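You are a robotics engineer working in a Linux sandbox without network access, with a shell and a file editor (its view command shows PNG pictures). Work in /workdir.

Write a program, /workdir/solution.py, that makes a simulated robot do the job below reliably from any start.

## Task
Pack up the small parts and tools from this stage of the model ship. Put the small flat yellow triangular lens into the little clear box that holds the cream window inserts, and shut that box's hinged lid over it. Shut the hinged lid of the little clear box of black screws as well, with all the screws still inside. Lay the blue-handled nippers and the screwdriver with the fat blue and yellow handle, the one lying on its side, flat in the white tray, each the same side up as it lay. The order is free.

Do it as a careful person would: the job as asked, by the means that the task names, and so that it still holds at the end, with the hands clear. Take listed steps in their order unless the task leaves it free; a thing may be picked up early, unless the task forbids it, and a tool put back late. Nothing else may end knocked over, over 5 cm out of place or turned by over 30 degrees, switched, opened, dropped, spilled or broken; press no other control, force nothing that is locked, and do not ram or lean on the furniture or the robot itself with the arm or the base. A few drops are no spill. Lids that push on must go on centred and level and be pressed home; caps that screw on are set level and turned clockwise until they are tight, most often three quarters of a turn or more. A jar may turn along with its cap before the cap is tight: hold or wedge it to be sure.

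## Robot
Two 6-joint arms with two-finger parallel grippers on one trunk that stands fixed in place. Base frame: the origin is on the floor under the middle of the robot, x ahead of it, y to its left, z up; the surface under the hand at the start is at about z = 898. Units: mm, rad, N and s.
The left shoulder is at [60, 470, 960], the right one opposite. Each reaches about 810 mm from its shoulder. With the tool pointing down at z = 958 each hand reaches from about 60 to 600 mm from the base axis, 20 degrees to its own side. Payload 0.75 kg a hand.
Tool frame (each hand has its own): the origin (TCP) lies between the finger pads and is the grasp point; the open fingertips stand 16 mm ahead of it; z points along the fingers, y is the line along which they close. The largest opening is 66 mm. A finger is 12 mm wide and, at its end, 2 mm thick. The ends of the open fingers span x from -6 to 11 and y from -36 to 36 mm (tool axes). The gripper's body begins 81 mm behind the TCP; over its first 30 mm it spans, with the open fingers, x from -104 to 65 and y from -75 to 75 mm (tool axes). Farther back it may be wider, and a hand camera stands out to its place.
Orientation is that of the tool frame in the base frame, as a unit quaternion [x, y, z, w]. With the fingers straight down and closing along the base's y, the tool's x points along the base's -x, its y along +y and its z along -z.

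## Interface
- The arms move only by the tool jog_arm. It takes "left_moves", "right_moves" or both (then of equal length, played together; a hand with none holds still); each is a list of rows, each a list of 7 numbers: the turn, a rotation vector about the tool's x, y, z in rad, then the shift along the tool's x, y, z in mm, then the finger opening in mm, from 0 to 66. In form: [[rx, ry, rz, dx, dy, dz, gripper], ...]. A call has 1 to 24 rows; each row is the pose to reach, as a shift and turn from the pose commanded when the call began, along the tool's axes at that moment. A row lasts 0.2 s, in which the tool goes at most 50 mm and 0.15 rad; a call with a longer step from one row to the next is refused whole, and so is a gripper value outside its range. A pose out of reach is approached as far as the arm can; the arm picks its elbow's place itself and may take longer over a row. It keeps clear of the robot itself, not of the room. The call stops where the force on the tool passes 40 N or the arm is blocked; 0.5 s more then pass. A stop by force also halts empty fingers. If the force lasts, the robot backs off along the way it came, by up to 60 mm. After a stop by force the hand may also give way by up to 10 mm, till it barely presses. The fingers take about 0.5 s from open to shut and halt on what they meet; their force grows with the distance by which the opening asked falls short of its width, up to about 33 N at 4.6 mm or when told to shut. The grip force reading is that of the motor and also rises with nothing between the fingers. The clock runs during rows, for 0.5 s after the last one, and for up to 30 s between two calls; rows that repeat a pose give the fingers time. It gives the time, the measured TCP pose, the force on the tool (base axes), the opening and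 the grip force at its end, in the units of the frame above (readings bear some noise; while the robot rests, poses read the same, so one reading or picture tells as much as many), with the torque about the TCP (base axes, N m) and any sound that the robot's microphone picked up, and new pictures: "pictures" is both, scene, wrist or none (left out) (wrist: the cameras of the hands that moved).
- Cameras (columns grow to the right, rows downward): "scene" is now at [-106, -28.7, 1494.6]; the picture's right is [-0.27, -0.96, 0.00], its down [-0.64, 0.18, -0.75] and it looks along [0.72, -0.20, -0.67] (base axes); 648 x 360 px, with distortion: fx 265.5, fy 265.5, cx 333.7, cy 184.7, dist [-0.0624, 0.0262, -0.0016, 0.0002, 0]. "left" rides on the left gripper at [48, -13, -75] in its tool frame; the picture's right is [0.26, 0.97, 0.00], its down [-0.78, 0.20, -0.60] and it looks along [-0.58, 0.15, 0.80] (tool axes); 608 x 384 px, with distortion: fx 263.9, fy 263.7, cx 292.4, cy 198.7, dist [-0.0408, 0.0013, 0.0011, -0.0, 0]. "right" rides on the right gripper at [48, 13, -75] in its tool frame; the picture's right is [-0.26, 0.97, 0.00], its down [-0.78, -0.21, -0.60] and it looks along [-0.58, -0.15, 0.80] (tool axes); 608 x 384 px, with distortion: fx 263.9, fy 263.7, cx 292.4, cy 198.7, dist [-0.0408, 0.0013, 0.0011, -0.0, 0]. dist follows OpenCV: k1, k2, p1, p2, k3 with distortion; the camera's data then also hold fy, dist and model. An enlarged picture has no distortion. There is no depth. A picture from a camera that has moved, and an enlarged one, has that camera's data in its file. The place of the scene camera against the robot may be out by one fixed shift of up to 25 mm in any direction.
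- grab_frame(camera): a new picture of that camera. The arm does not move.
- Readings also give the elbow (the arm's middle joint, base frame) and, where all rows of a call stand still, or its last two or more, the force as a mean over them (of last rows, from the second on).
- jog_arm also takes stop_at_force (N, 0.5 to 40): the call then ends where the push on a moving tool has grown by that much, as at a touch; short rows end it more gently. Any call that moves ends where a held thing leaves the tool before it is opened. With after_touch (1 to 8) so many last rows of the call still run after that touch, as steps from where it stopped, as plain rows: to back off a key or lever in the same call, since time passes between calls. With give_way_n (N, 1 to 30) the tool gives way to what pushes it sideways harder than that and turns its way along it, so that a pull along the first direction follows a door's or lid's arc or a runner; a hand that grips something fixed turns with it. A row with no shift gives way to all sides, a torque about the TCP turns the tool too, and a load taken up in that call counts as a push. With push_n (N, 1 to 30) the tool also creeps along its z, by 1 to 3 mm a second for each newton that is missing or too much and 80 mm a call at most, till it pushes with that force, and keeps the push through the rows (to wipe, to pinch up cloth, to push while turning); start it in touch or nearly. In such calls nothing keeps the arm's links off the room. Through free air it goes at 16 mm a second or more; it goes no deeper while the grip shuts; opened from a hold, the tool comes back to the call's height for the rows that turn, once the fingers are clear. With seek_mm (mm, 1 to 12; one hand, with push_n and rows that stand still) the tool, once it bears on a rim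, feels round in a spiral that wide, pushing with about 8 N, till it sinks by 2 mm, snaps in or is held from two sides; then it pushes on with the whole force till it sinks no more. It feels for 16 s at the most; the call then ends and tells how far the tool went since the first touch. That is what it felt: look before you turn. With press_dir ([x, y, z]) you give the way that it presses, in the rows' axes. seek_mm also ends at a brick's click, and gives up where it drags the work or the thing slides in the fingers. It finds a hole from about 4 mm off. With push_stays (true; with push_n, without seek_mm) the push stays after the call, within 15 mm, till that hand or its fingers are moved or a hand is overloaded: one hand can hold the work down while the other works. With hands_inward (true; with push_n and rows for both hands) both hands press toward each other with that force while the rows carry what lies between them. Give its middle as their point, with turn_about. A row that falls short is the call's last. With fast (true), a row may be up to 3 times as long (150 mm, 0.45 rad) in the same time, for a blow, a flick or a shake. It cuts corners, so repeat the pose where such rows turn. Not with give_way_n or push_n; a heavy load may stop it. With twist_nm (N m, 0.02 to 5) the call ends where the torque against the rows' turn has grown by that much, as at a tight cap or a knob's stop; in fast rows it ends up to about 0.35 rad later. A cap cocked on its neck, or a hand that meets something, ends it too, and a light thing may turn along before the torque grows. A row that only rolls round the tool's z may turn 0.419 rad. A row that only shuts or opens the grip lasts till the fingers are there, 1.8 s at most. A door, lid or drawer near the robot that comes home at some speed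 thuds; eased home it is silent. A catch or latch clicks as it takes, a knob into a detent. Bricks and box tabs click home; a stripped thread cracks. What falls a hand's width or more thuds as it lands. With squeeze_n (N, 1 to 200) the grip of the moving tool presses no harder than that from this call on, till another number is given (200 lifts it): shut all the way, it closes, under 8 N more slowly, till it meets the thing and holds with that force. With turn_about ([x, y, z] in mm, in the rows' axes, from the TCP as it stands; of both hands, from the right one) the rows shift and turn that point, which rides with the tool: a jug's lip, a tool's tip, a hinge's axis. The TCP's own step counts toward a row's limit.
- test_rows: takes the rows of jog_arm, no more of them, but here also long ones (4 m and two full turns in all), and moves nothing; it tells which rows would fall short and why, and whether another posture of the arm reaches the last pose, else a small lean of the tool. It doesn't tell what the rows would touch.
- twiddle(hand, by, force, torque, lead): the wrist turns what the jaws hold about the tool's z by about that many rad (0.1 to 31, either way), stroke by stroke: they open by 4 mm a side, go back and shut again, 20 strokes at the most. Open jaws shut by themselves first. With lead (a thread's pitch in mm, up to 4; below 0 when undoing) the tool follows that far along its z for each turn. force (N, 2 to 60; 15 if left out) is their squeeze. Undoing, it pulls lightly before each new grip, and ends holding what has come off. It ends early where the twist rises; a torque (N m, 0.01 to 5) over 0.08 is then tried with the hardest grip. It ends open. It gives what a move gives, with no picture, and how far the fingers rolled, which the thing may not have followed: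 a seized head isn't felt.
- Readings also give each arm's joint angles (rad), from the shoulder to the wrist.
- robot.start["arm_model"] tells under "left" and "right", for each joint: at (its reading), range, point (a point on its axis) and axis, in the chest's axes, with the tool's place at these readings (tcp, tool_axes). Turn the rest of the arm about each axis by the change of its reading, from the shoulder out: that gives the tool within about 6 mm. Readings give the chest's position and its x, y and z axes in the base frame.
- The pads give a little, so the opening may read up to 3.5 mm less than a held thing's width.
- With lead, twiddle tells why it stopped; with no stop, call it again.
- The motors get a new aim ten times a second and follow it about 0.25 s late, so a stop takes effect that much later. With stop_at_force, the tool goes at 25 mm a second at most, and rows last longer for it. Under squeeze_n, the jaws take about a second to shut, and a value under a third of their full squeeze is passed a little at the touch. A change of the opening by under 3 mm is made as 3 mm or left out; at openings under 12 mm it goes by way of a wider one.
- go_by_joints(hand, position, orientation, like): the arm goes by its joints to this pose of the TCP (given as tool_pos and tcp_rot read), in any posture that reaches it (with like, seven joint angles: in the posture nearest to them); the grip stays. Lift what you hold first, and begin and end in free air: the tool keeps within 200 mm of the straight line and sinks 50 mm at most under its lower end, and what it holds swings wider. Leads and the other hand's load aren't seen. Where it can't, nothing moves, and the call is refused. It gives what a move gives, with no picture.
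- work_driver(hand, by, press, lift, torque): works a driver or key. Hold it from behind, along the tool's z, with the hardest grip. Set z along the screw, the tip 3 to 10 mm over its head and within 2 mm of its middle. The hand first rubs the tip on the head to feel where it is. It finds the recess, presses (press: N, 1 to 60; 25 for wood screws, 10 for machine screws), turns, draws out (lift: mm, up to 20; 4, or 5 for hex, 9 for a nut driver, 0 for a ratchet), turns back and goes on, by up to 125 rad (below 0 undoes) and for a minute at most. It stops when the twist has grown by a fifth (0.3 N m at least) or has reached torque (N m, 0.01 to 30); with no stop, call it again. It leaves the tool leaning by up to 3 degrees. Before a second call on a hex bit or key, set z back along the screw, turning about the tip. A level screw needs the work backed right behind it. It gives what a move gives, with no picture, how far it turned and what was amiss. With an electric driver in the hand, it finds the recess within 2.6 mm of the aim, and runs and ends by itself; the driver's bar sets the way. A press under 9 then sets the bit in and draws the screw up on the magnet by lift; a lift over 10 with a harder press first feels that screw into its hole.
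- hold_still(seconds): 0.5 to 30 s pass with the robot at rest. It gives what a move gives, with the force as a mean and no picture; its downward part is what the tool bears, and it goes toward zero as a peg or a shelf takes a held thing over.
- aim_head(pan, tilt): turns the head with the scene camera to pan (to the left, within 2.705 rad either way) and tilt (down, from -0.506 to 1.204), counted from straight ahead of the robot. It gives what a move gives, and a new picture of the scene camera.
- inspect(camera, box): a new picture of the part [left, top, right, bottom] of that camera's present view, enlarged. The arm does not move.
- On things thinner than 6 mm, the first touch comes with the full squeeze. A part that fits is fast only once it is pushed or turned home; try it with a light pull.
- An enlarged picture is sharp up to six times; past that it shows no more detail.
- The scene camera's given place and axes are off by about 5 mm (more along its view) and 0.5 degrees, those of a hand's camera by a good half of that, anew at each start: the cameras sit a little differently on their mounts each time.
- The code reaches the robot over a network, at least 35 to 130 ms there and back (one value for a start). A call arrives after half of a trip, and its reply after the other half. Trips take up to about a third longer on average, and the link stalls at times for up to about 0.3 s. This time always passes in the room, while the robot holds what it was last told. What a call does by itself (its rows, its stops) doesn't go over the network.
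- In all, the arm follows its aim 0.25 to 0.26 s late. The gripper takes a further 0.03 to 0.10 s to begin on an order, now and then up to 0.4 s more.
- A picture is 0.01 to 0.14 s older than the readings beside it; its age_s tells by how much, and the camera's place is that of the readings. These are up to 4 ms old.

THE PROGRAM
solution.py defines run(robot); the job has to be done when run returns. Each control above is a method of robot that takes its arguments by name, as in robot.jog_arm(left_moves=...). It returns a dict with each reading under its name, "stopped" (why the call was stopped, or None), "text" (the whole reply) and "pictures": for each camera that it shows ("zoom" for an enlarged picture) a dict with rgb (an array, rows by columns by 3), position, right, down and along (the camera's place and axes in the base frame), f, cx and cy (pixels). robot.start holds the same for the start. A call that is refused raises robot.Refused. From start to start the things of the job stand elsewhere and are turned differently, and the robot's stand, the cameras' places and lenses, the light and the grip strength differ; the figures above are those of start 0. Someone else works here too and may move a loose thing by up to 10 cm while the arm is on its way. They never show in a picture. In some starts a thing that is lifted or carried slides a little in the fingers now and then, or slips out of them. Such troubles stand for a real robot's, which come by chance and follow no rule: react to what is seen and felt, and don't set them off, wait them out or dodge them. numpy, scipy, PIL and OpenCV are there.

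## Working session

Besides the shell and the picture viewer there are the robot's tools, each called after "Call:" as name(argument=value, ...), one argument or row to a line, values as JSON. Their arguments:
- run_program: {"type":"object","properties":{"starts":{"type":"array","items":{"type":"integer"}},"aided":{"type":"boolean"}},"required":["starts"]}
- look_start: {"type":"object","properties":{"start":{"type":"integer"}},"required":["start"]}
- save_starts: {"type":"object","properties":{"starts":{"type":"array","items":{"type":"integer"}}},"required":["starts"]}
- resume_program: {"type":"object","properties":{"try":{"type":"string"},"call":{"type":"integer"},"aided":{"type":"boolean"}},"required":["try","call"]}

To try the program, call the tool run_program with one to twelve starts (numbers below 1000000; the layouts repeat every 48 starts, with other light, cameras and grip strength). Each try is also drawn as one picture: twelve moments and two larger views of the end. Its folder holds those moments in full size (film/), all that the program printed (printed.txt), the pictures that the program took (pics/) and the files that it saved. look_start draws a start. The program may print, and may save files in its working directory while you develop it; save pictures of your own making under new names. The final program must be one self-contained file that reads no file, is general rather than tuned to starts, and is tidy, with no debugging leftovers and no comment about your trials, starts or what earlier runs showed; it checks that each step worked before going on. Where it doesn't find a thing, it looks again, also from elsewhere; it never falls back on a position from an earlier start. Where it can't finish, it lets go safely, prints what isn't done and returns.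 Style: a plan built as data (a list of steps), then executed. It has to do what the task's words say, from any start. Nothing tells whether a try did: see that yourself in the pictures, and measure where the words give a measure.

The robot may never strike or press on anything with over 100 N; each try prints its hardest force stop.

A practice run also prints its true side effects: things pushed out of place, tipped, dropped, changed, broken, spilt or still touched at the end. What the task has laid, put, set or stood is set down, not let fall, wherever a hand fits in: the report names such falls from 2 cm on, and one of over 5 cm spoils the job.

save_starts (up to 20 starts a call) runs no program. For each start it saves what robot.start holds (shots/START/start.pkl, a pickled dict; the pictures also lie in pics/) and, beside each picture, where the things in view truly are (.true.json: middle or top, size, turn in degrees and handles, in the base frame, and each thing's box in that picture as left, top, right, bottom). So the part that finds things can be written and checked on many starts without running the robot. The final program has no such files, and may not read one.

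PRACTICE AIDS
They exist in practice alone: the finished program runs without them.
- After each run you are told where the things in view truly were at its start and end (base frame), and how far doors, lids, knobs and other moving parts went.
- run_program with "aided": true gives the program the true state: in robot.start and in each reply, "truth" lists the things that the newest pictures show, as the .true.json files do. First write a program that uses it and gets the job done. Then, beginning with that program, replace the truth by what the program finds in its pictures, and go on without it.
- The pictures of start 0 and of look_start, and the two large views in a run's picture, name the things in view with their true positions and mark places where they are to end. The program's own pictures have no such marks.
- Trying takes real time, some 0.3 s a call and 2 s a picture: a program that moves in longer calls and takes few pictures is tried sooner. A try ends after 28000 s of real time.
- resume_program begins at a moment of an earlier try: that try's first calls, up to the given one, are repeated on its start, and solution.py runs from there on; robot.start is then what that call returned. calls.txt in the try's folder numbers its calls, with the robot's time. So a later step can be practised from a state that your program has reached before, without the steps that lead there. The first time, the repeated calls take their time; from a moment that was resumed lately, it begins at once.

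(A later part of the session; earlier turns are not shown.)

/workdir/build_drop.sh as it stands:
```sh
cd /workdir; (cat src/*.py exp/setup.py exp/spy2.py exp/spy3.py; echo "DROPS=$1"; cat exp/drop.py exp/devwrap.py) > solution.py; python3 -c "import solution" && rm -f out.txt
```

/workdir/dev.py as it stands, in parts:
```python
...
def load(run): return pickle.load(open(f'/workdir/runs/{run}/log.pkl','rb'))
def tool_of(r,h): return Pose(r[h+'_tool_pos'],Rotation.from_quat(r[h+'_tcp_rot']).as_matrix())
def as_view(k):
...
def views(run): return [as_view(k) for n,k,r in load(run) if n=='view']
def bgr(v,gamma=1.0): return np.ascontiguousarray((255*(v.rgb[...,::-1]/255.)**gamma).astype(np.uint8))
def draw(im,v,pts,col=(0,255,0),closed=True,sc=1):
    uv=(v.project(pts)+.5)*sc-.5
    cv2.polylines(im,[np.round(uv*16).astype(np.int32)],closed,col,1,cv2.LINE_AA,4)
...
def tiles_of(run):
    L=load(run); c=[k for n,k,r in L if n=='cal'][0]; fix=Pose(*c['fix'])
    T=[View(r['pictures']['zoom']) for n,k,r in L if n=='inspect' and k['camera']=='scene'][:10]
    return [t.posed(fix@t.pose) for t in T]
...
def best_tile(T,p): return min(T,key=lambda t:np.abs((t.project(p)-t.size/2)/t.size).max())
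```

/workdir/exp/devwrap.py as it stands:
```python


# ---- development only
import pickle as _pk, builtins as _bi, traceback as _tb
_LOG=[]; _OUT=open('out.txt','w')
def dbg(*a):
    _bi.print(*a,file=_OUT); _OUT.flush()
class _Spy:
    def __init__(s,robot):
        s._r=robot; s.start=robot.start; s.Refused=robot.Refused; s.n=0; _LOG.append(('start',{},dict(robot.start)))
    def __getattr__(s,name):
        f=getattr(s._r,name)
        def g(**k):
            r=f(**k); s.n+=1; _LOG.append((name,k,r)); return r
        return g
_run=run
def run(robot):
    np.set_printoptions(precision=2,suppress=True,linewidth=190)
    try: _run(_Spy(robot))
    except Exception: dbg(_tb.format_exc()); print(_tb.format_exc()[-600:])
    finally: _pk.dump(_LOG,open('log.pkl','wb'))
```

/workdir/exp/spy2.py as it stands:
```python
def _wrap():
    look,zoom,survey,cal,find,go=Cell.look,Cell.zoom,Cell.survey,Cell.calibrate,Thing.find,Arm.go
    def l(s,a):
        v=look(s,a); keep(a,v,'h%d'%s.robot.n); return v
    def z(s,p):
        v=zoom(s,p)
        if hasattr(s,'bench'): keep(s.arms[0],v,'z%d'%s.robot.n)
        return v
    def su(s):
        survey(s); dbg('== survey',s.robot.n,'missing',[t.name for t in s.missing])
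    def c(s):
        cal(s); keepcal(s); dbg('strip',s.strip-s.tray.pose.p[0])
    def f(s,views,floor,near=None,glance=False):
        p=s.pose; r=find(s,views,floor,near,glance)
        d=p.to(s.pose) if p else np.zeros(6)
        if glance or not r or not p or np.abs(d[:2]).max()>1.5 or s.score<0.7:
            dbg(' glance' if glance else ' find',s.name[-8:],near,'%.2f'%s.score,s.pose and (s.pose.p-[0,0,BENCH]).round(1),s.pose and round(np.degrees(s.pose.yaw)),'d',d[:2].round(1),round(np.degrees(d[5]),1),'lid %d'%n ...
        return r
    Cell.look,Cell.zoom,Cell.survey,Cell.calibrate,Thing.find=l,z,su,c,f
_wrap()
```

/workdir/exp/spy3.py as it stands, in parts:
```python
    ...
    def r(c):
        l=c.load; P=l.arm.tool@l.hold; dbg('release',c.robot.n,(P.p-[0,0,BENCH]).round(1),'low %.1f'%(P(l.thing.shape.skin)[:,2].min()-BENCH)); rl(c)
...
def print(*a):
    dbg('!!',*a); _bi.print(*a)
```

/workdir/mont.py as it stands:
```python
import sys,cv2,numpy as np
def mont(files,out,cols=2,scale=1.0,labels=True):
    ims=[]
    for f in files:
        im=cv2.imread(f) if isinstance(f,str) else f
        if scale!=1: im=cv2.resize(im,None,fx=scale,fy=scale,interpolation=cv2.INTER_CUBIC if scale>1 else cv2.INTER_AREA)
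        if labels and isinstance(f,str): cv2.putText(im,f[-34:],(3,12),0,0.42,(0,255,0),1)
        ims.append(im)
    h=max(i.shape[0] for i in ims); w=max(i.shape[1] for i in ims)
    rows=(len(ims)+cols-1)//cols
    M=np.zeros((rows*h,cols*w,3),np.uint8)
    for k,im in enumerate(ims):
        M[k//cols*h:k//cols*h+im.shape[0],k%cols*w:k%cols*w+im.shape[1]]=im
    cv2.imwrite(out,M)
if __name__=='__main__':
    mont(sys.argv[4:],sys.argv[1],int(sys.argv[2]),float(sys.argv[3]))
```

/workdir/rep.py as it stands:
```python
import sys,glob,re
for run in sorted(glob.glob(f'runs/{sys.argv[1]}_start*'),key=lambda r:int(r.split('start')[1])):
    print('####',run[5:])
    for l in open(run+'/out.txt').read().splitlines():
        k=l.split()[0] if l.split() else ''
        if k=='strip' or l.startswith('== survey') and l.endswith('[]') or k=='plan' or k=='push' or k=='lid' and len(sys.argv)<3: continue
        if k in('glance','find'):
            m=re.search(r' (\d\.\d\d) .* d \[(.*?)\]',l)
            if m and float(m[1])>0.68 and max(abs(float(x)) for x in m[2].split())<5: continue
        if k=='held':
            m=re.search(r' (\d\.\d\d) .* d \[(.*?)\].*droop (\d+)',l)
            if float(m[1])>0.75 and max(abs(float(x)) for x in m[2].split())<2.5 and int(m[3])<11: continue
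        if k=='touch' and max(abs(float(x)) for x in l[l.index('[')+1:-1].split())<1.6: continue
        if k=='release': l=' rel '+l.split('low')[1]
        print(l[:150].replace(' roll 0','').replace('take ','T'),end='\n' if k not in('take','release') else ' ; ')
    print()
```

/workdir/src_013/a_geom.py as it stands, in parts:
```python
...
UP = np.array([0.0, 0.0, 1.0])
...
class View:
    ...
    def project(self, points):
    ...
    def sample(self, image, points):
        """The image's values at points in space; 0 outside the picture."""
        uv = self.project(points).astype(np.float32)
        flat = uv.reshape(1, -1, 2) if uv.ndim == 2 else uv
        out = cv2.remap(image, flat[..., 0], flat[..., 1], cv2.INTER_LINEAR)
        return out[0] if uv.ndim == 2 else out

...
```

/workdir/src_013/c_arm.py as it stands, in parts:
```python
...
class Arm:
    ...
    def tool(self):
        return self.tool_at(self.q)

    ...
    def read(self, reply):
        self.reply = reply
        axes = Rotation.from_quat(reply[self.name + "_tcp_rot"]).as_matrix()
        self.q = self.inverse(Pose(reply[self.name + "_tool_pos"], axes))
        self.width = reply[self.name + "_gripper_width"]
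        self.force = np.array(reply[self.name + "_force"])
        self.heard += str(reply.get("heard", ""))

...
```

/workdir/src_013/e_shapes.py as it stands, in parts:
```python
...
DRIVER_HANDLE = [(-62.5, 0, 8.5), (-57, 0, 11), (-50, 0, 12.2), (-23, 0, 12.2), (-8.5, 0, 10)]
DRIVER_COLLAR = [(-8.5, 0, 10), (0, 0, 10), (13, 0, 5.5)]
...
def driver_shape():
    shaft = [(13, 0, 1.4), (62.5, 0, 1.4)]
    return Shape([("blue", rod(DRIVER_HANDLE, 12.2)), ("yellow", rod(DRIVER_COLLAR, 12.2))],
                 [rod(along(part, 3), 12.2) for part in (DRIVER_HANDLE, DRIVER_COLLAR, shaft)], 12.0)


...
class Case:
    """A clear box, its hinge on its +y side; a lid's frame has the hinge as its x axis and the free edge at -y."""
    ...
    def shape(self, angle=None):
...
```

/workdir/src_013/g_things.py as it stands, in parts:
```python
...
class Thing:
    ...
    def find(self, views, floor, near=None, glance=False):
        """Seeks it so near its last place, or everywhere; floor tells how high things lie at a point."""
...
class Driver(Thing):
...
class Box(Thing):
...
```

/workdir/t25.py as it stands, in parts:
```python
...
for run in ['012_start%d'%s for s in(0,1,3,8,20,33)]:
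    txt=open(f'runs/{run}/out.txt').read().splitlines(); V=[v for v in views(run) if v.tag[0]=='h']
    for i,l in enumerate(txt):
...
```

Call:
run_program(
  starts=[6,9,10,19],
)

```text
start 6: the program ran to its end; ended at 355 s after 239 calls; force stops 0; side effects: none; picture: runs/014_start6/film.png
truly, at the start (base frame, mm): yellow lens middle [434.0, 180.0, 898.0], turned -161.0 degrees; window box middle [329.0, 242.0, 905.0], turned 99.0 degrees; window box lid middle [291.0, 236.0, 939.0], turned to 105.0 degrees (shut 0.0, open 150.0); screw box lid middle [427.0, -10.0, 938.0], turned to 105.0 degrees (shut 0.0, open 178.0); sprue nippers middle [510.0, -30.0, 902.0], turned -90.0 degrees; parts tray top [430.0, -160.0, 900.0], turned 0.0 degrees; cross-head screwdriver middle [321.0, -70.0, 910.0], turned -17.0 degrees; window insert middle [328.0, 257.0, 903.0], turned -134.0 degrees; window insert middle [340.0, 258.0, 903.0], turned -138.0 degrees; window insert middle [313.0, 254.0, 903.0], turned -87.0 degrees; window insert middle [330.0, 243.0, 903.0], turned -173.0 degrees; window insert middle [343.0, 246.0, 903.0], turned -87.0 degrees; window insert middle [314.0, 241.0, 903.0], turned -123.0 degrees; window insert middle [345.0, 231.0, 903.0], turned -94.0 degrees; window insert middle [333.0, 227.0, 903.0], turned -158.0 degrees; window insert middle [317.0, 226.0, 903.0], turned -129.0 degrees
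truly, at the end (base frame, mm): yellow lens middle [341.0, 193.0, 898.0], turned -162.0 degrees; window box middle [329.0, 242.0, 905.0], turned 99.0 degrees; window box lid middle [291.0, 236.0, 939.0], turned to 105.0 degrees (shut 0.0, open 150.0); screw box lid middle [387.0, -10.0, 917.0], turned to -0.0 degrees (shut 0.0, open 178.0); sprue nippers middle [443.0, -165.0, 905.0], turned -165.0 degrees; parts tray top [430.0, -160.0, 900.0], turned 0.0 degrees; cross-head screwdriver middle [421.0, -141.0, 915.0], turned 98.0 degrees; port frame screw middle [254.0, -636.0, 913.0], turned to 0.0 degrees (shut 0.0, open 3240.0); window insert middle [313.0, 254.0, 903.0], turned -87.0 degrees; window insert middle [328.0, 257.0, 903.0], turned -134.0 degrees; window insert middle [340.0, 258.0, 903.0], turned -138.0 degrees; window insert middle [314.0, 241.0, 903.0], turned -123.0 degrees; window insert middle [330.0, 243.0, 903.0], turned -173.0 degrees; window insert middle [343.0, 246.0, 903.0], turned -87.0 degrees; window insert middle [317.0, 226.0, 903.0], turned -129.0 degrees; window insert middle [333.0, 227.0, 903.0], turned -158.0 degrees
truly, parts that move: window box lid turns from 0 (shut) to 150 (open) degrees: 105 at the start, 105 to 105 on the way, 105 at the end; screw box lid turns from 0 (shut) to 178 (open) degrees: 105 at the start, -0 to 105 on the way, -0 at the end; nipper handle turns from 0 (shut) to 16 (open) degrees: -0 at the start, -0 to -0 on the way, -0 at the end; tweezers leg turns from 0 (shut) to 5 (open) degrees: -0 at the start, -0 to -0 on the way, -0 at the end; port frame screw turns from 0 (shut) to 3240 (open) degrees: 0 at the start, 0 to 0 on the way, 0 at the end
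put the lens in the box of inserts: the yellow lens isn't where it was
put the lens in the box of inserts: DROP
put the lens in the box of inserts: no hand can take the yellow lens to the box of window inserts
put the lens in the box of inserts: there is no room for the fingers at the yellow lens
put the lens in the box of inserts: there is no room for the fingers at the yellow lens
lay the nippers in the tray: DROP
lay the screwdriver in the tray: DROP
not done: put the lens in the box of inserts
not done: shut the box of inserts

start 9: the program ran to its end; ended at 428 s after 296 calls; force stops 0; side effects: sprue nippers was let fall 3 cm into its place; picture: runs/014_start9/film.png
truly, at the start (base frame, mm): yellow lens middle [293.0, 61.0, 898.0], turned 10.0 degrees; window box middle [397.0, 78.0, 905.0], turned -23.0 degrees; window box lid middle [412.0, 113.0, 939.0], turned to 105.0 degrees (shut 0.0, open 150.0); screw box lid middle [427.0, -10.0, 938.0], turned to 105.0 degrees (shut 0.0, open 178.0); sprue nippers middle [510.0, -30.0, 902.0], turned -90.0 degrees; parts tray top [430.0, -160.0, 900.0], turned 0.0 degrees; cross-head screwdriver middle [321.0, -70.0, 910.0], turned -17.0 degrees; window insert middle [383.0, 83.0, 903.0], turned 80.0 degrees; window insert middle [379.0, 70.0, 903.0], turned 144.0 degrees; window insert middle [390.0, 97.0, 903.0], turned 109.0 degrees; window insert middle [393.0, 64.0, 903.0], turned 151.0 degrees; window insert middle [397.0, 76.0, 903.0], turned 65.0 degrees; window insert middle [405.0, 91.0, 903.0], turned 115.0 degrees; window insert middle [405.0, 60.0, 903.0], turned 100.0 degrees; window insert middle [410.0, 70.0, 903.0], turned 104.0 degrees; window insert middle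 [416.0, 85.0, 903.0], turned 151.0 degrees
truly, at the end (base frame, mm): yellow lens middle [392.0, 81.0, 905.0], turned 85.0 degrees; window box middle [396.0, 76.0, 905.0], turned -23.0 degrees; window box lid middle [396.0, 76.0, 916.0], turned to -0.0 degrees (shut 0.0, open 150.0); screw box lid middle [385.0, -9.0, 917.0], turned to -0.0 degrees (shut 0.0, open 178.0); sprue nippers middle [440.0, -165.0, 905.0], turned -165.0 degrees; parts tray top [430.0, -160.0, 900.0], turned 0.0 degrees; cross-head screwdriver middle [423.0, -169.0, 915.0], turned -78.0 degrees; metal ship frame middle [335.0, -680.0, 903.0], turned -90.0 degrees; starboard frame screw middle [254.0, -724.0, 913.0], turned to 0.0 degrees (shut 0.0, open 3240.0); bridge deck middle [348.0, 713.0, 907.0], turned -90.0 degrees; model holder stand middle [560.0, -442.0, 930.0], turned -90.0 degrees; pipette middle [543.0, 508.0, 905.0], turned 8.0 degrees; parts tray middle [430.0, -160.0, 907.0], turned 0.0 degrees; black pigment tub middle [534.0, -589.0, 922.0], turned -90.0 degrees; cable clip middle [557.0, 405.0, 906.0], turned -62.0 degrees; white charging plug middle [527.0, 569.0, 900.0], turned 180.0 degrees
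truly, parts that move: window box lid turns from 0 (shut) to 150 (open) degrees: 105 at the start, -0 to 105 on the way, -0 at the end; screw box lid turns from 0 (shut) to 178 (open) degrees: 105 at the start, -0 to 105 on the way, -0 at the end; nipper handle turns from 0 (shut) to 16 (open) degrees: -0 at the start, -0 to -0 on the way, -0 at the end; work light key slides from 0 (shut) to 1 (open) mm: -0 at the start, -0 to -0 on the way, -0 at the end; tweezers leg turns from 0 (shut) to 5 (open) degrees: -0 at the start, -0 to -0 on the way, -0 at the end; starboard frame screw turns from 0 (shut) to 3240 (open) degrees: 0 at the start, 0 to 0 on the way, 0 at the end
put the lens in the box of inserts: DROP
put the lens in the box of inserts: DROP
lay the nippers in the tray: DROP
lay the screwdriver in the tray: DROP
lay the screwdriver in the tray: DROP

start 10: the program ran to its end; ended at 426 s after 291 calls; force stops 0; side effects: sprue nippers was let fall 3 cm into its place; picture: runs/014_start10/film.png
truly, at the start (base frame, mm): yellow lens middle [361.0, 32.0, 898.0], turned 148.0 degrees; window box middle [478.0, 84.0, 905.0], turned 23.0 degrees; window box lid middle [463.0, 120.0, 939.0], turned to 105.0 degrees (shut 0.0, open 150.0); screw box lid middle [477.0, -60.0, 938.0], turned to 105.0 degrees (shut 0.0, open 178.0); sprue nippers middle [560.0, -80.0, 902.0], turned -90.0 degrees; parts tray top [480.0, -210.0, 900.0], turned 0.0 degrees; cross-head screwdriver middle [371.0, -120.0, 910.0], turned -17.0 degrees; window insert middle [459.0, 92.0, 903.0], turned 155.0 degrees; screw box middle [440.0, -60.0, 905.0], turned -90.0 degrees; window insert middle [464.0, 77.0, 903.0], turned 126.0 degrees; window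 insert middle [474.0, 99.0, 903.0], turned 161.0 degrees; window insert middle [471.0, 66.0, 903.0], turned -170.0 degrees; window insert middle [479.0, 83.0, 903.0], turned 111.0 degrees; window insert middle [486.0, 103.0, 903.0], turned -163.0 degrees; window insert middle [485.0, 71.0, 903.0], turned -163.0 degrees; window insert middle [493.0, 88.0, 903.0], turned 150.0 degrees
truly, at the end (base frame, mm): yellow lens middle [477.0, 89.0, 905.0], turned 118.0 degrees; window box middle [479.0, 83.0, 905.0], turned 23.0 degrees; window box lid middle [479.0, 83.0, 916.0], turned to -0.0 degrees (shut 0.0, open 150.0); screw box lid middle [435.0, -61.0, 917.0], turned to -0.0 degrees (shut 0.0, open 178.0); sprue nippers middle [488.0, -217.0, 905.0], turned -169.0 degrees; parts tray top [480.0, -210.0, 900.0], turned 0.0 degrees; cross-head screwdriver middle [466.0, -191.0, 914.0], turned 2.0 degrees; bridge deck middle [398.0, 663.0, 907.0], turned -90.0 degrees; metal ship frame middle [385.0, -730.0, 903.0], turned -90.0 degrees; parts tray middle [480.0, -210.0, 907.0], turned 0.0 degrees; nipper handle middle [470.0, -174.0, 905.0], turned to -0.0 degrees (shut 0.0, open 16.0); model holder stand middle [610.0, -492.0, 930.0], turned -90.0 degrees; pipette middle [593.0, 458.0, 905.0], turned 8.0 degrees
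truly, parts that move: window box lid turns from 0 (shut) to 150 (open) degrees: 105 at the start, -0 to 105 on the way, -0 at the end; screw box lid turns from 0 (shut) to 178 (open) degrees: 105 at the start, -0 to 105 on the way, -0 at the end; nipper handle turns from 0 (shut) to 16 (open) degrees: -0 at the start, -0 to -0 on the way, -0 at the end; work light key slides from 0 (shut) to 1 (open) mm: -0 at the start, -0 to -0 on the way, -0 at the end; lamp remote key slides from 0 (shut) to 1 (open) mm: -0 at the start, -0 to -0 on the way, -0 at the end
put the lens in the box of inserts: DROP
put the lens in the box of inserts: DROP
lay the nippers in the tray: DROP
lay the screwdriver in the tray: DROP

start 19: the program ran to its end; ended at 667 s after 443 calls; force stops 0; side effects: none; picture: runs/014_start19/film.png
truly, at the start (base frame, mm): yellow lens middle [340.0, 66.0, 898.0], turned -59.0 degrees; window box middle [450.0, 103.0, 905.0], turned 36.0 degrees; window box lid middle [427.0, 134.0, 939.0], turned to 105.0 degrees (shut 0.0, open 150.0); screw box lid middle [427.0, -110.0, 938.0], turned to 105.0 degrees (shut 0.0, open 178.0); sprue nippers middle [480.0, -79.0, 901.0], turned 110.0 degrees; parts tray top [430.0, -260.0, 900.0], turned 0.0 degrees; cross-head screwdriver middle [321.0, -170.0, 910.0], turned -17.0 degrees; screw box middle [390.0, -110.0, 905.0], turned -90.0 degrees; parts tray middle [430.0, -260.0, 907.0], turned 0.0 degrees; window insert middle [430.0, 106.0, 903.0], turned 169.0 degrees; window insert middle [439.0, 93.0, 903.0], turned 140.0 degrees; window insert middle [443.0, 116.0, 903.0], turned 175.0 degrees; window insert middle [448.0, 84.0, 903.0], turned -156.0 degrees;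 window insert middle [451.0, 102.0, 903.0], turned 125.0 degrees; window insert middle [453.0, 123.0, 903.0], turned -150.0 degrees; window insert middle [460.0, 92.0, 903.0], turned -149.0 degrees
truly, at the end (base frame, mm): window box middle [451.0, 100.0, 905.0], turned 37.0 degrees; window box lid middle [451.0, 101.0, 916.0], turned to -0.0 degrees (shut 0.0, open 150.0); screw box lid middle [387.0, -109.0, 917.0], turned to -0.0 degrees (shut 0.0, open 178.0); sprue nippers middle [438.0, -206.0, 921.0], turned 14.0 degrees; parts tray top [430.0, -260.0, 900.0], turned 0.0 degrees; cross-head screwdriver middle [321.0, -170.0, 910.0], turned -17.0 degrees; bridge deck middle [348.0, 613.0, 907.0], turned -90.0 degrees; parts tray middle [430.0, -260.0, 907.0], turned 0.0 degrees; nipper handle middle [460.0, -247.0, 915.0], turned to -0.0 degrees (shut 0.0, open 16.0); white charging plug middle [526.0, 469.0, 900.0], turned 180.0 degrees; pipette middle [543.0, 408.0, 905.0], turned 8.0 degrees; small screw middle [370.0, -125.0, 903.0], turned 140.0 degrees; model holder stand middle [560.0, -542.0, 930.0], turned -90.0 degrees; small screw middle [379.0, -126.0, 903.0], turned -30.0 degrees; small screw middle [387.0, -126.0, 903.0], turned -59.0 degrees; water bottle cap middle [350.0, 810.0, 1051.0], turned -90.0 degrees
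truly, parts that move: window box lid turns from 0 (shut) to 150 (open) degrees: 105 at the start, -0 to 105 on the way, -0 at the end; screw box lid turns from 0 (shut) to 178 (open) degrees: 105 at the start, -0 to 105 on the way, -0 at the end; nipper handle turns from 0 (shut) to 16 (open) degrees: -0 at the start, -0 to -0 on the way, -0 at the end; work light key slides from 0 (shut) to 1 (open) mm: -0 at the start, -0 to -0 on the way, -0 at the end; tweezers leg turns from 0 (shut) to 5 (open) degrees: -0 at the start, -0 to -0 on the way, -0 at the end; lamp remote key slides from 0 (shut) to 1 (open) mm: -0 at the start, -0 to -0 on the way, -0 at the end; work light dimmer key slides from 0 (shut) to 1 (open) mm: -0 at the start, -0 to -0 on the way, -0 at the end; remote number 9 key slides from 0 (shut) to 1 (open) mm: -0 at the start, -0 to -0 on the way, -0 at the end
shut the box of screws: the box of screws isn't where it was
put the lens in the box of inserts: DROP
put the lens in the box of inserts: DROP
lay the nippers in the tray: DROP
lay the nippers in the tray: DROP
lay the nippers in the tray: the nippers isn't where it was
lay the nippers in the tray: the nippers isn't where it was
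lay the nippers in the tray: the nippers isn't where it was
not done: lay the nippers in the tray
not done: lay the screwdriver in the tray
```

```bash
cd /workdir && python3 rep.py 014 | cut -c1-330; cat t23.py; python3 t23.py 014
```

```text
#### 014_start6
T100 yellow lens left lean 0 flip 0 [-2.  3.  1.] ;  glance low lens 20 0.00 [429.5 181.7   0. ] -161 d [0. 0.] 0.0 
!! put the lens in the box of inserts: the yellow lens isn't where it was
 find low lens 25 0.00 [429.5 181.7   0. ] -161 d [0. 0.] 0.0 
 find low lens None 0.97 [339.3 180.3   0. ] -161 d [-90.2  -1.3] -0.7 
T122 yellow lens left lean 0 flip 0 [-2.  3.  1.] ; DROP 140 yellow lens 2 5 [328. 226.  35.] None
!! put the lens in the box of inserts: DROP
 find low lens 25 0.98 [337.  195.2   0. ] -161 d [-2.1 15. ] 0.1 
!! put the lens in the box of inserts: no hand can Tthe yellow lens to the box of window inserts
T149 yellow lens left lean 0 flip 0 [-3. -2.  1.] ; !! put the lens in the box of inserts: there is no room for the fingers at the yellow lens
T156 yellow lens left lean 0 flip 0 [-3. -2.  1.] ; !! put the lens in the box of inserts: there is no room for the fingers at the yellow lens
T163 nippers right lean 25 flip 3 [ 38. -20.   4.] ; DROP 191 nippers 7 8 [ 428. -161.   37.] None
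!! lay the nippers in the tray: DROP
 find nippers 25 0.00 [487.6  14.2   0. ] -90 d [0. 0.] 0.0 
 find nippers None 0.97 [ 475.7 -136.6    3.5] -165 d [ -11.9 -150.8] -74.9 
T207 screwdriver right lean 0 flip 3 [-28.   0.  12.] ; DROP 223 screwdriver 6 9 [ 415. -142.   44.] None
!! lay the screwdriver in the tray: DROP
 find ewdriver 25 0.00 [316.5 -71.2   0. ] -17 d [0. 0.] 0.0 
 find ewdriver None 0.81 [ 418.1 -143.2    3.5] 8 d [101.6 -72. ] 24.8 
!! not done: put the lens in the box of inserts
!! not done: shut the box of inserts

#### 014_start9
T101 yellow lens left lean 0 flip 0 [-2.  3.  1.] ; DROP 120 yellow lens 4 7 [386.  72.  36.] None
!! put the lens in the box of inserts: DROP
 find low lens 25 0.00 [295.8  55.5   0. ] 141 d [0. 0.] 0.0 
 find low lens None 0.98 [350.   67.3   0. ] 44 d [54.2 11.7] -97.8 
T137 yellow lens left lean 0 flip 3 [-4. -0.  1.] ; DROP 155 yellow lens 6 7 [397.  78.  32.] None
!! put the lens in the box of inserts: DROP
 find low lens 25 0.00 [349.5  67.3   0. ] 174 d [0. 0.] 0.0 
 find low lens None 0.94 [394.7  78.7   7. ] -91 d [45.2 11.5] 94.6 
T198 nippers right lean 25 flip 3 [ 38. -20.   4.] ;  touch [1.8 0.6 1.1]
DROP 226 nippers 7 8 [ 432. -163.   37.] None
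!! lay the nippers in the tray: DROP
 find nippers 25 0.00 [495.3  12.5   0. ] -91 d [0. 0.] 0.0 
 find nippers None 0.96 [ 478.7 -137.2    3.5] -166 d [ -16.5 -149.7] -74.6 
T242 screwdriver right lean 0 flip 3 [-28.   0.  12.] ; DROP 258 screwdriver 2 9 [ 362. -101.   44.] None
!! lay the screwdriver in the tray: DROP
 find ewdriver 25 0.90 [329.1 -78.3   0. ] -14 d [ 5.2 -7. ] 3.0 
T264 screwdriver right lean 0 flip 3 [-28.   0.  12.] ; DROP 280 screwdriver 7 8 [ 430. -153.   44.] None
!! lay the screwdriver in the tray: DROP
 find ewdriver 25 0.07 [327.7 -77.9   0. ] -15 d [0. 0.] 0.0 
 find ewdriver None 0.73 [ 426.9 -172.5    3.5] 16 d [ 99.2 -94.6] 30.6 

#### 014_start10
 find nippers None 0.67 [540.5 -35.6   0. ] -89 d [0. 0.] 0.0 
T98 yellow lens left lean 10 flip 3 [-4. -0.  1.] ; DROP 120 yellow lens 3 8 [426.  62.  32.] None
!! put the lens in the box of inserts: DROP
 find low lens 25 0.96 [396.8  48.2   0. ] 156 d [31.3 14.3] -123.2 
T125 yellow lens left lean 10 flip 3 [-4. -0.  1.] ; DROP 144 yellow lens 3 6 [458.  79.  32.] None
!! put the lens in the box of inserts: DROP
 find low lens 25 0.97 [428.6  64.9   0. ] 162 d [32.4 16.8] 4.8 
T149 yellow lens left lean 10 flip 0 [-2.  3.  1.] ;  touch [ 0.7 -1.9 -0.4]
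 rel  11.6 ; T218 nippers right lean 25 flip 3 [ 38. -20.   4.] ;  touch [2.4 0.2 0.7]
DROP 241 nippers 7 8 [ 482. -208.   38.] None
!! lay the nippers in the tray: DROP
 find nippers 25 0.00 [542.7 -34.3   0. ] -91 d [0. 0.] 0.0 
 find nippers None 0.94 [ 527.3 -189.1    3.5] -169 d [ -15.4 -154.8] -78.4 
T257 screwdriver right lean 0 flip 3 [-28.   0.  12.] ; DROP 275 screwdriver 8 9 [ 481. -200.   45.] None
!! lay the screwdriver in the tray: DROP
 find ewdriver 25 0.22 [ 371.9 -119.1    0. ] -17 d [0. 0.] 0.0 
 find ewdriver None 0.70 [ 468.7 -191.3    3.5] 1 d [ 96.7 -72.2] 18.5 

#### 014_start19
 glance f screws 20 0.48 [ 396.8 -114.3    0. ] -90 d [0. 0.] 0.0 lid 105
!! shut the box of screws: the box of screws isn't where it was
T115 yellow lens left lean 0 flip 3 [-2.  3.  1.] ;  held 131 0.68 w 16.0 d [ 0.2 -0.   0. ] [ 0.   0.7 -0. ] droop 1
DROP 133 yellow lens 0 7 [364.  66.  35.] None
!! put the lens in the box of inserts: DROP
T140 yellow lens left lean 0 flip 3 [-2.  3.  1.] ;  held 154 0.68 w 16.0 d [-0.2 -0.   0. ] [ 0.   0.4 -0. ] droop 0
DROP 157 yellow lens 2 7 [401.  78.  34.] None
!! put the lens in the box of inserts: DROP
 find low lens 25 0.96 [370.7  77.9   0. ] -77 d [25.8 15.9] -19.0 
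T163 yellow lens left lean 0 flip 3 [2. 3. 1.] ;  held 178 0.64 w 16.0 d [ 0.3 -0.   0. ] [-0.  -0.2 -0. ] droop 0
 glance  inserts 20 0.80 [454.  103.5   0. ] 36 d [-3.5  5.1] -0.0 lid 105
 rel  6.3 ;  find  inserts 25 0.94 [457.5  98.5   0. ] 36 d [ 3.5 -5. ] 0.1 lid 105
T227 nippers right lean 30 flip 0 [ 38. -20.   4.] ; DROP 251 nippers 9 13 [ 445. -229.   35.] None
!! lay the nippers in the tray: DROP
 find nippers 25 0.37 [ 519.5 -117.2    0. ] 109 d [0. 0.] 0.0 
 find nippers None 0.43 [ 519.5 -117.2    0. ] 109 d [0. 0.] 0.0 
== survey 268 missing ['nippers']
 find nippers None 0.32 [ 519.5 -117.2    0. ] 109 d [0. 0.] 0.0 
 find nippers None 0.41 [ 519.5 -117.2    0. ] 109 d [0. 0.] 0.0 
 find nippers None 0.34 [ 519.5 -117.2    0. ] 109 d [0. 0.] 0.0 
 find nippers None 0.38 [ 519.5 -117.2    0. ] 109 d [0. 0.] 0.0 
 find nippers None 0.31 [ 519.5 -117.2    0. ] 109 d [0. 0.] 0.0 
 find nippers None 0.51 [ 519.5 -117.2    0. ] 109 d [0. 0.] 0.0 
 find nippers None 0.54 [ 519.5 -117.2    0. ] 109 d [0. 0.] 0.0 
 find nippers None 0.66 [ 427.2 -218.6    0. ] 38 d [ -92.3 -101.4] -71.5 
T293 nippers right lean 0 flip 0 [38. 20.  4.] ;  glance nippers 20 0.78 [ 417.1 -214.1    0. ] 31 d [-10.1   4.6] -6.3 
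 glance nippers 20 0.55 [ 418.5 -217.1    0. ] 33 d [ 1.4 -3. ] 1.7 
 held 309 0.39 w 3.6 d [0. 0. 0.] [0. 0. 0.] droop 0
DROP 312 nippers 3 5 [ 435. -265.   36.] None
!! lay the nippers in the tray: DROP
 find nippers 25 0.52 [ 418.5 -217.1    0. ] 33 d [0. 0.] 0.0 
 find nippers None 0.50 [ 418.5 -217.1    0. ] 33 d [0. 0.] 0.0 
== survey 327 missing ['nippers']
 find nippers None 0.33 [ 418.5 -217.1    0. ] 33 d [0. 0.] 0.0 
 find nippers None 0.42 [ 418.5 -217.1    0. ] 33 d [0. 0.] 0.0 
 find nippers None 0.31 [ 418.5 -217.1    0. ] 33 d [0. 0.] 0.0 
 find nippers None 0.38 [ 418.5 -217.1    0. ] 33 d [0. 0.] 0.0 
 find nippers None 0.28 [ 418.5 -217.1    0. ] 33 d [0. 0.] 0.0 
 find nippers None 0.68 [ 455.1 -220.4    3.5] -16 d [36.6 -3.3] -48.9 
T347 nippers right lean 0 flip 3 [ 38. -20.   4.] ;  glance nippers 20 0.38 [ 455.1 -220.4    3.5] -16 d [0. 0.] 0.0 
!! lay the nippers in the tray: the nippers isn't where it was
 find nippers 25 0.50 [ 455.1 -220.4    3.5] -16 d [0. 0.] 0.0 
 find nippers None 0.50 [ 455.1 -220.4    3.5] -16 d [0. 0.] 0.0 
== survey 366 missing ['nippers']
 find nippers None 0.31 [ 455.1 -220.4    3.5] -16 d [0. 0.] 0.0 
 find nippers None 0.42 [ 455.1 -220.4    3.5] -16 d [0. 0.] 0.0 
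 find nippers None 0.31 [ 455.1 -220.4    3.5] -16 d [0. 0.] 0.0 
 find nippers None 0.37 [ 455.1 -220.4    3.5] -16 d [0. 0.] 0.0 
 find nippers None 0.31 [ 455.1 -220.4    3.5] -16 d [0. 0.] 0.0 
 find nippers None 0.70 [ 445.6 -230.7    3.5] -10 d [ -9.5 -10.3] 5.8 
T386 nippers right lean 0 flip 3 [ 38. -20.   4.] ;  glance nippers 20 0.33 [ 445.6 -230.7    3.5] -10 d [0. 0.] 0.0 
!! lay the nippers in the tray: the nippers isn't where it was
 find nippers 25 0.51 [ 445.6 -230.7    3.5] -10 d [0. 0.] 0.0 
 find nippers None 0.50 [ 445.6 -230.7    3.5] -10 d [0. 0.] 0.0 
== survey 405 missing ['nippers']
 find nippers None 0.33 [ 445.6 -230.7    3.5] -10 d [0. 0.] 0.0 
 find nippers None 0.41 [ 445.6 -230.7    3.5] -10 d [0. 0.] 0.0 
 find nippers None 0.31 [ 445.6 -230.7    3.5] -10 d [0. 0.] 0.0 
 find nippers None 0.37 [ 445.6 -230.7    3.5] -10 d [0. 0.] 0.0 
 find nippers None 0.27 [ 445.6 -230.7    3.5] -10 d [0. 0.] 0.0 
 find nippers None 0.68 [ 453.2 -221.3    3.5] -16 d [7.6 9.4] -5.4 
T424 nippers right lean 0 flip 3 [ 38. -20.   4.] ;  glance nippers 20 0.33 [ 453.2 -221.3    3.5] -16 d [0. 0.] 0.0 
!! lay the nippers in the tray: the nippers isn't where it was
 find nippers 25 0.52 [ 453.2 -221.3    3.5] -16 d [0. 0.] 0.0 
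 find nippers None 0.50 [ 453.2 -221.3    3.5] -16 d [0. 0.] 0.0 
== survey 443 missing ['nippers']
!! not done: lay the nippers in the tray
!! not done: lay the screwdriver in the tray

# last hand view and last scene view of the tray, per run
from dev import *
ims=[]
for run in sorted(glob.glob(f'runs/{sys.argv[1]}_start*'),key=lambda r:int(r.split('start')[1])):
    V=views(run[5:]); Z=[v for v in V if v.tag[0]=='z']; last=int(Z[-1].tag[1:])
    Z=[v for v in Z if int(v.tag[1:])>max(int(v.tag[1:]) for v in V if v.tag[0]=='h')]
    for v in Z[:2]:
        im=cv2.resize(bgr(v),(480,int(480*v.size[1]/v.size[0])),interpolation=cv2.INTER_AREA); cv2.putText(im,run[5:],(3,15),0,0.5,(0,255,255)); ims.append(im)
mont(ims,'v/a.png',4,1)
```

View /workdir/v/a.png

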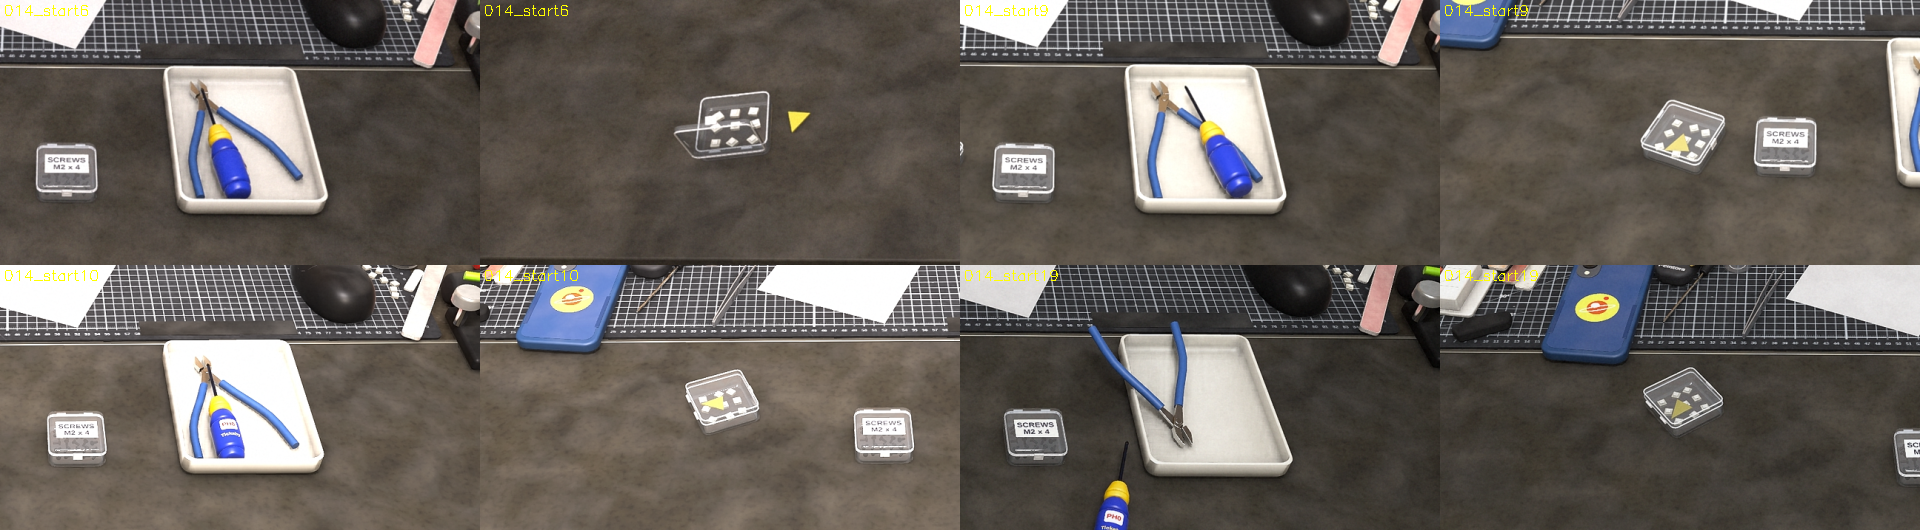

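```bash
cd /workdir
python3 - <<'E'
from dev import *
ims=[]
d=Driver('d',driver_shape())
def unwrap(v,P):
    xs=np.arange(-64,14,0.25); an=np.radians(np.arange(-130,130,1.0))
    X,A=np.meshgrid(xs,an); R=np.interp(X,[s[0] for s in DRIVER_HANDLE+DRIVER_COLLAR],[s[2] for s in DRIVER_HANDLE+DRIVER_COLLAR])
    pts=P(np.stack([X,-R*np.sin(A),12.2+R*np.cos(A)],-1)); n=np.stack([0*X,-np.sin(A),np.cos(A)],-1)@P.R.T
    e=v.pose.p-pts; e/=np.linalg.norm(e,axis=-1,keepdims=True)
    im=v.sample(bgr(v),pts)*((n*e).sum(-1)>0)[...,None]
    im=np.ascontiguousarray(im.astype(np.uint8))
    for x in range(-60,10,10):
        for a in range(-120,121,30): cv2.drawMarker(im,(int((x+64)*4),a+130),(0,255,0),cv2.MARKER_CROSS,4)
    return im
for run in ['014_start6','014_start9','014_start19','013_start2']:
    T=tiles_of(run); d.pose=None; d.find(T,lambda p:0); v=best_tile(T,d.pose.p); ims.append(unwrap(v,d.pose)); P0=d.pose
    V=views(run); H=[v for v in V if v.tag[0]=='h' and np.linalg.norm((v.tool.p-P0([-28,0,0]))[:2])<8]
    for v in H[:1]:
        d.find([v],lambda p:0,20,True); ims.append(unwrap(v,d.pose))
    if not H: ims.append(ims[-1]*0)
    last=max(int(v.tag[1:]) for v in V if v.tag[0]=='h'); Z=[v for v in V if int(v.tag[1:])>last]
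    d.find(Z,lambda p:3.5); ims.append(unwrap(best_tile(Z,d.pose.p),d.pose))
mont(ims,'v/a.png',3)
E
```

```text
(no output)
```

View /workdir/v/a.png

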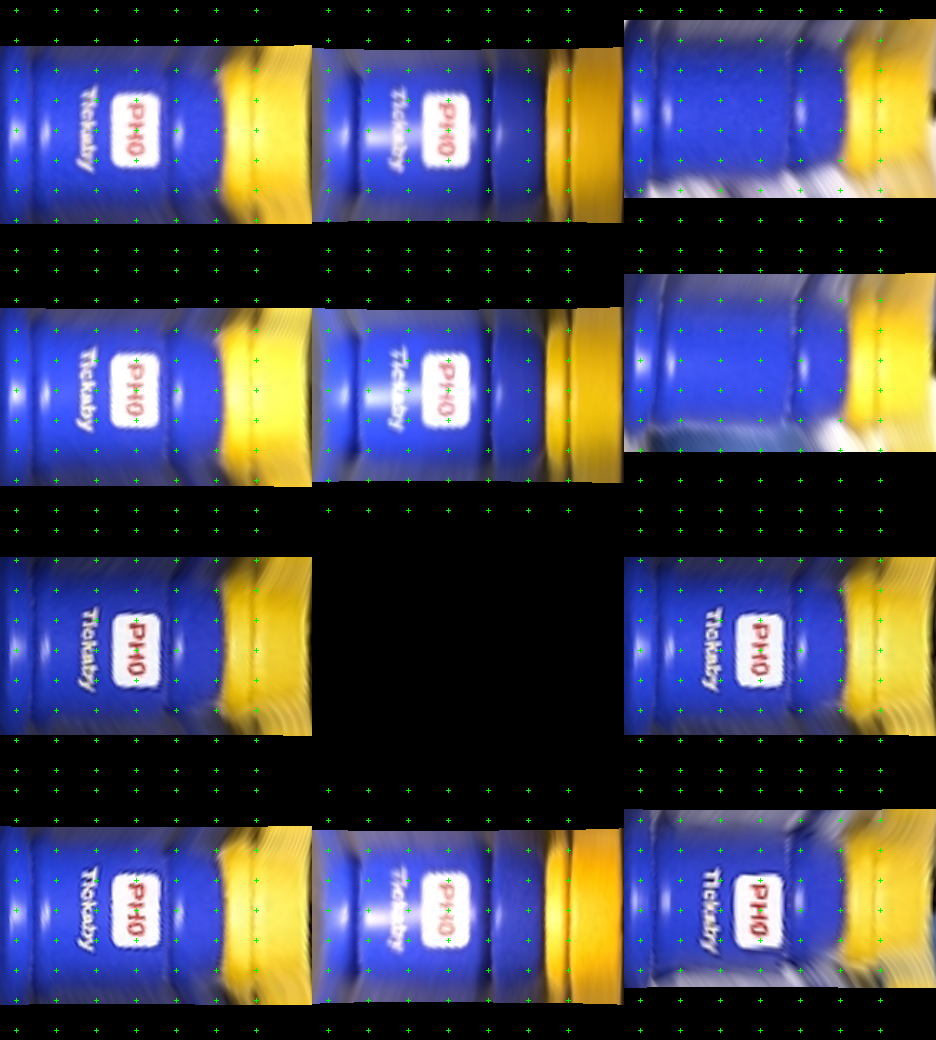

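```bash
cd /workdir && python3 - <<'E'
from dev import *
import re
def calls(run): return [(n,k,r) for n,k,r in load(run) if n not in('view','held','cal','start')]
for run in ['013_start11','013_start25']:
    C=calls(run); txt=open(f'runs/{run}/out.txt').read()
    print(run); print('\n'.join(l[:170] for l in txt.splitlines() if l.startswith(('push',' lid','!!','== '))))
    for m in re.finditer(r'push (\d+) (.*) (left|right) lean',txt):
        i=int(m[1]); h=m[3]; j=i
        while C[j][0]=='jog_arm': j+=1
        rows=[(np.array(r[h+'_tool_pos']),np.array(r[h+'_force']),r.get('heard')) for n,k,r in C[j-13:j-2]]
        p0=rows[0][0]; print(m[2],' | '.join('%s %s%s'%(tuple(np.round(p-p0).astype(int).tolist()),tuple(np.round(f).astype(int).tolist()),' CLICK' if hd else '') for p,f,hd in rows).replace(', ',','))
E
```

```text
013_start11
== survey 75 missing []
push 75 box of screws right lean 20
 lid [(960, 2, ''), (942, -1, ''), (945, -1, ''), (941, 8, ''), (940, 11, ''), (940, 10, ''), (937, 11, 'click'), (937, 11, '')]
== survey 102 missing []
== survey 137 missing []
== survey 175 missing []
push 175 box of window inserts left lean 30
 lid [(934, 6, ''), (934, 5, ''), (934, 14, ''), (934, 13, ''), (934, 12, ''), (934, 11, ''), (934, 16, ''), (934, 9, '')]
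!! shut the box of inserts: the lid of the box of window inserts didn't click
== survey 220 missing []
push 220 box of window inserts right lean 20
 lid [(940, 6, ''), (936, 11, ''), (936, 9, ''), (935, 12, ''), (935, 16, ''), (935, 16, ''), (932, 14, 'click'), (932, 17, '')]
== survey 237 missing []
== survey 274 missing []
== survey 311 missing []
== survey 342 missing []
box of screws (0,0,0) (-7,-8,-4) | (-29,1,-9) (14,16,0) | (-29,1,-9) (4,5,2) | (-29,1,-9) (5,6,2) | (-44,1,-27) (13,15,-1) | (-50,1,-24) (13,15,-1) | (-50,1,-28) (2,2,8) | (-49,2,-29) (2,3,11) | (-49,2,-29) (-4,-2,10) | (-50,2,-32) (3,4,11) CLICK | (-49,2,-32) (0,2,11)
box of window inserts (0,0,0) (6,-6,8) | (0,0,0) (10,-10,-1) | (0,0,-1) (-2,2,6) | (0,0,-1) (-4,6,5) | (0,-1,-1) (14,-13,14) | (0,-1,-1) (10,-12,13) | (0,-1,-1) (3,-6,12) | (0,-1,-1) (-2,1,11) | (1,-1,-1) (7,-7,16) | (1,-1,-1) (-14,14,9) | (-10,33,56) (13,-14,-1)
box of window inserts (0,0,0) (-6,-4,-4) | (0,0,0) (-6,-4,-4) | (1,0,2) (8,10,6) | (21,1,-56) (2,2,6) | (22,1,-61) (4,6,11) | (22,1,-61) (4,2,9) | (22,1,-61) (3,1,12) | (23,1,-61) (10,8,16) | (23,2,-62) (10,9,16) | (24,2,-64) (10,9,14) CLICK | (24,2,-64) (11,10,17)
013_start25
== survey 84 missing []
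push 84 box of screws right lean 30
 lid [(939, 10, ''), (939, 10, ''), (939, 13, ''), (938, 10, ''), (939, 11, ''), (938, 16, ''), (938, 11, ''), (938, 15, '')]
!! shut the box of screws: the lid of the box of screws didn't click
== survey 115 missing []
push 115 box of screws right lean 15
 lid [(941, 9, ''), (940, 12, ''), (940, 12, ''), (940, 18, ''), (939, 14, ''), (939, 19, ''), (937, 14, 'click'), (937, 13, '')]
== survey 134 missing []
== survey 168 missing []
push 168 box of window inserts left lean 25
 lid [(952, -4, ''), (950, 3, ''), (950, -2, ''), (936, 2, ''), (935, -4, ''), (928, 7, 'click'), (928, -4, ''), (928, 0, '')]
== survey 194 missing []
== survey 232 missing []
== survey 260 missing []
box of screws (0,0,0) (16,14,-1) | (0,0,-2) (4,3,9) | (-1,1,-2) (2,4,9) | (0,1,-3) (3,4,10) | (0,1,-3) (3,4,10) | (1,2,-3) (1,4,13) | (2,3,-4) (-2,0,10) | (2,3,-3) (2,2,11) | (3,3,-4) (4,6,16) | (3,3,-4) (0,-3,11) | (4,4,-4) (2,-1,15)
box of screws (0,0,0) (7,6,2) | (-1,0,0) (-7,-6,-6) | (-7,2,-52) (2,2,7) | (-7,2,-58) (4,3,9) | (-7,3,-58) (6,6,12) | (-7,3,-59) (5,4,12) | (-7,3,-59) (10,8,18) | (-6,4,-59) (2,3,14) | (-5,4,-60) (9,10,19) | (-5,4,-62) (5,6,14) CLICK | (-5,4,-62) (1,2,13)
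box of window inserts (0,0,0) (5,-3,0) | (0,0,0) (6,-5,1) | (11,-29,-11) (-16,15,-4) | (11,-29,-13) (14,-13,3) | (11,-29,-13) (2,-3,-2) | (16,-43,-27) (-5,6,2) | (17,-47,-27) (-18,17,-4) | (18,-47,-35) (4,-2,7) CLICK | (18,-48,-35) (-18,17,-4) | (16,-49,-35) (19,-18,0) | (10,-20,27) (-2,1,-9)
```

```bash
cd /workdir && grep -n "screws\|inserts" runs/014_start19/out.txt | head -20 | cut -c1-150; python3 - <<'E'
from dev import *
run='014_start19'; V=views(run); print([v.tag for v in V if v.tag[0]=='h'][:20])
T=tiles_of(run)
sb=Box("s", Case(24.5, 16, 0.7), has_label); wb=Box("w", Case(26.5, 15, 4.7), has_inserts)
sb.find(T,lambda p:0); wb.find(T,lambda p:0)
H=[v for v in V if v.tag[0]=='h']; ims=[]
def show(v,b):
    im=cv2.resize(bgr(v,0.7),None,fx=2,fy=2,interpolation=cv2.INTER_CUBIC); draw(im,v,b.pose(b.case.rim),sc=2)
    c=np.clip(v.project(b.pose.p+15*UP)*2,[300,250],np.array(im.shape[1::-1])-[300,250]).astype(int); im=im[c[1]-250:c[1]+250,c[0]-300:c[0]+300].copy(); cv2.putText(im,v.tag,(3,15),0,.5,(0,255,255)); ims.append(im)
show(H[0],sb); show(H[1],sb)
for v in H:
    if 180<int(v.tag[1:])<190: show(v,wb)
mont(ims,'v/a.png',2)
E
```

```text
2: find  inserts None 0.93 [457.4  98.5   0. ] 36 d [0. 0.] 0.0 lid 105
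3: find f screws None 0.93 [ 396.5 -114.2    0. ] -90 d [0. 0.] 0.0 lid 105
9:push 75 box of screws right lean 10
10: glance f screws 20 0.88 [ 396.8 -114.3    0. ] -90 d [ 0.2 -0. ] -0.0 lid 105
11: glance f screws 20 0.48 [ 396.8 -114.3    0. ] -90 d [0. 0.] 0.0 lid 105
13:!! shut the box of screws: the box of screws isn't where it was
15:push 89 box of screws right lean 10
16: glance f screws 20 0.89 [ 396.6 -114.3    0. ] -90 d [ 0.1 -0. ] -0.0 lid 105
17: glance f screws 10 0.84 [ 394.6 -114.     0. ] -90 d [-2.1  0.3] 0.6 lid 105
18: glance f screws 10 0.92 [ 394.5 -114.1    0. ] -89 d [-0.1 -0.1] 0.1 lid 105
28:!! put the lens in the box of inserts: DROP
37:!! put the lens in the box of inserts: DROP
47: glance  inserts 20 0.80 [454.  103.5   0. ] 36 d [-3.5  5.1] -0.0 lid 105
49: glance  inserts 20 0.78 [454.  103.4   0. ] 36 d [ 0.  -0.1] -0.1 lid 105
51: find  inserts 25 0.94 [457.5  98.5   0. ] 36 d [ 3.5 -5. ] 0.1 lid 105
53:push 198 box of window inserts left lean 10
54: glance  inserts 20 0.95 [457.5  98.4   0. ] 36 d [ 0. -0.] -0.1 lid 105
55: glance  inserts 20 0.83 [457.6  98.5   0. ] 36 d [0.1 0.1] -0.0 lid 105
56: glance  inserts 10 0.87 [458.5  97.    0. ] 36 d [ 0.9 -1.6] 0.2 lid 105
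57: glance  inserts 10 0.96 [458.8  96.5   0. ] 36 d [ 0.3 -0.5] -0.1 lid 105
['h78', 'h83', 'h92', 'h97', 'h100', 'h103', 'h118', 'h121', 'h131', 'h143', 'h146', 'h154', 'h166', 'h170', 'h178', 'h181', 'h186', 'h202', 'h207', 'h210']
```

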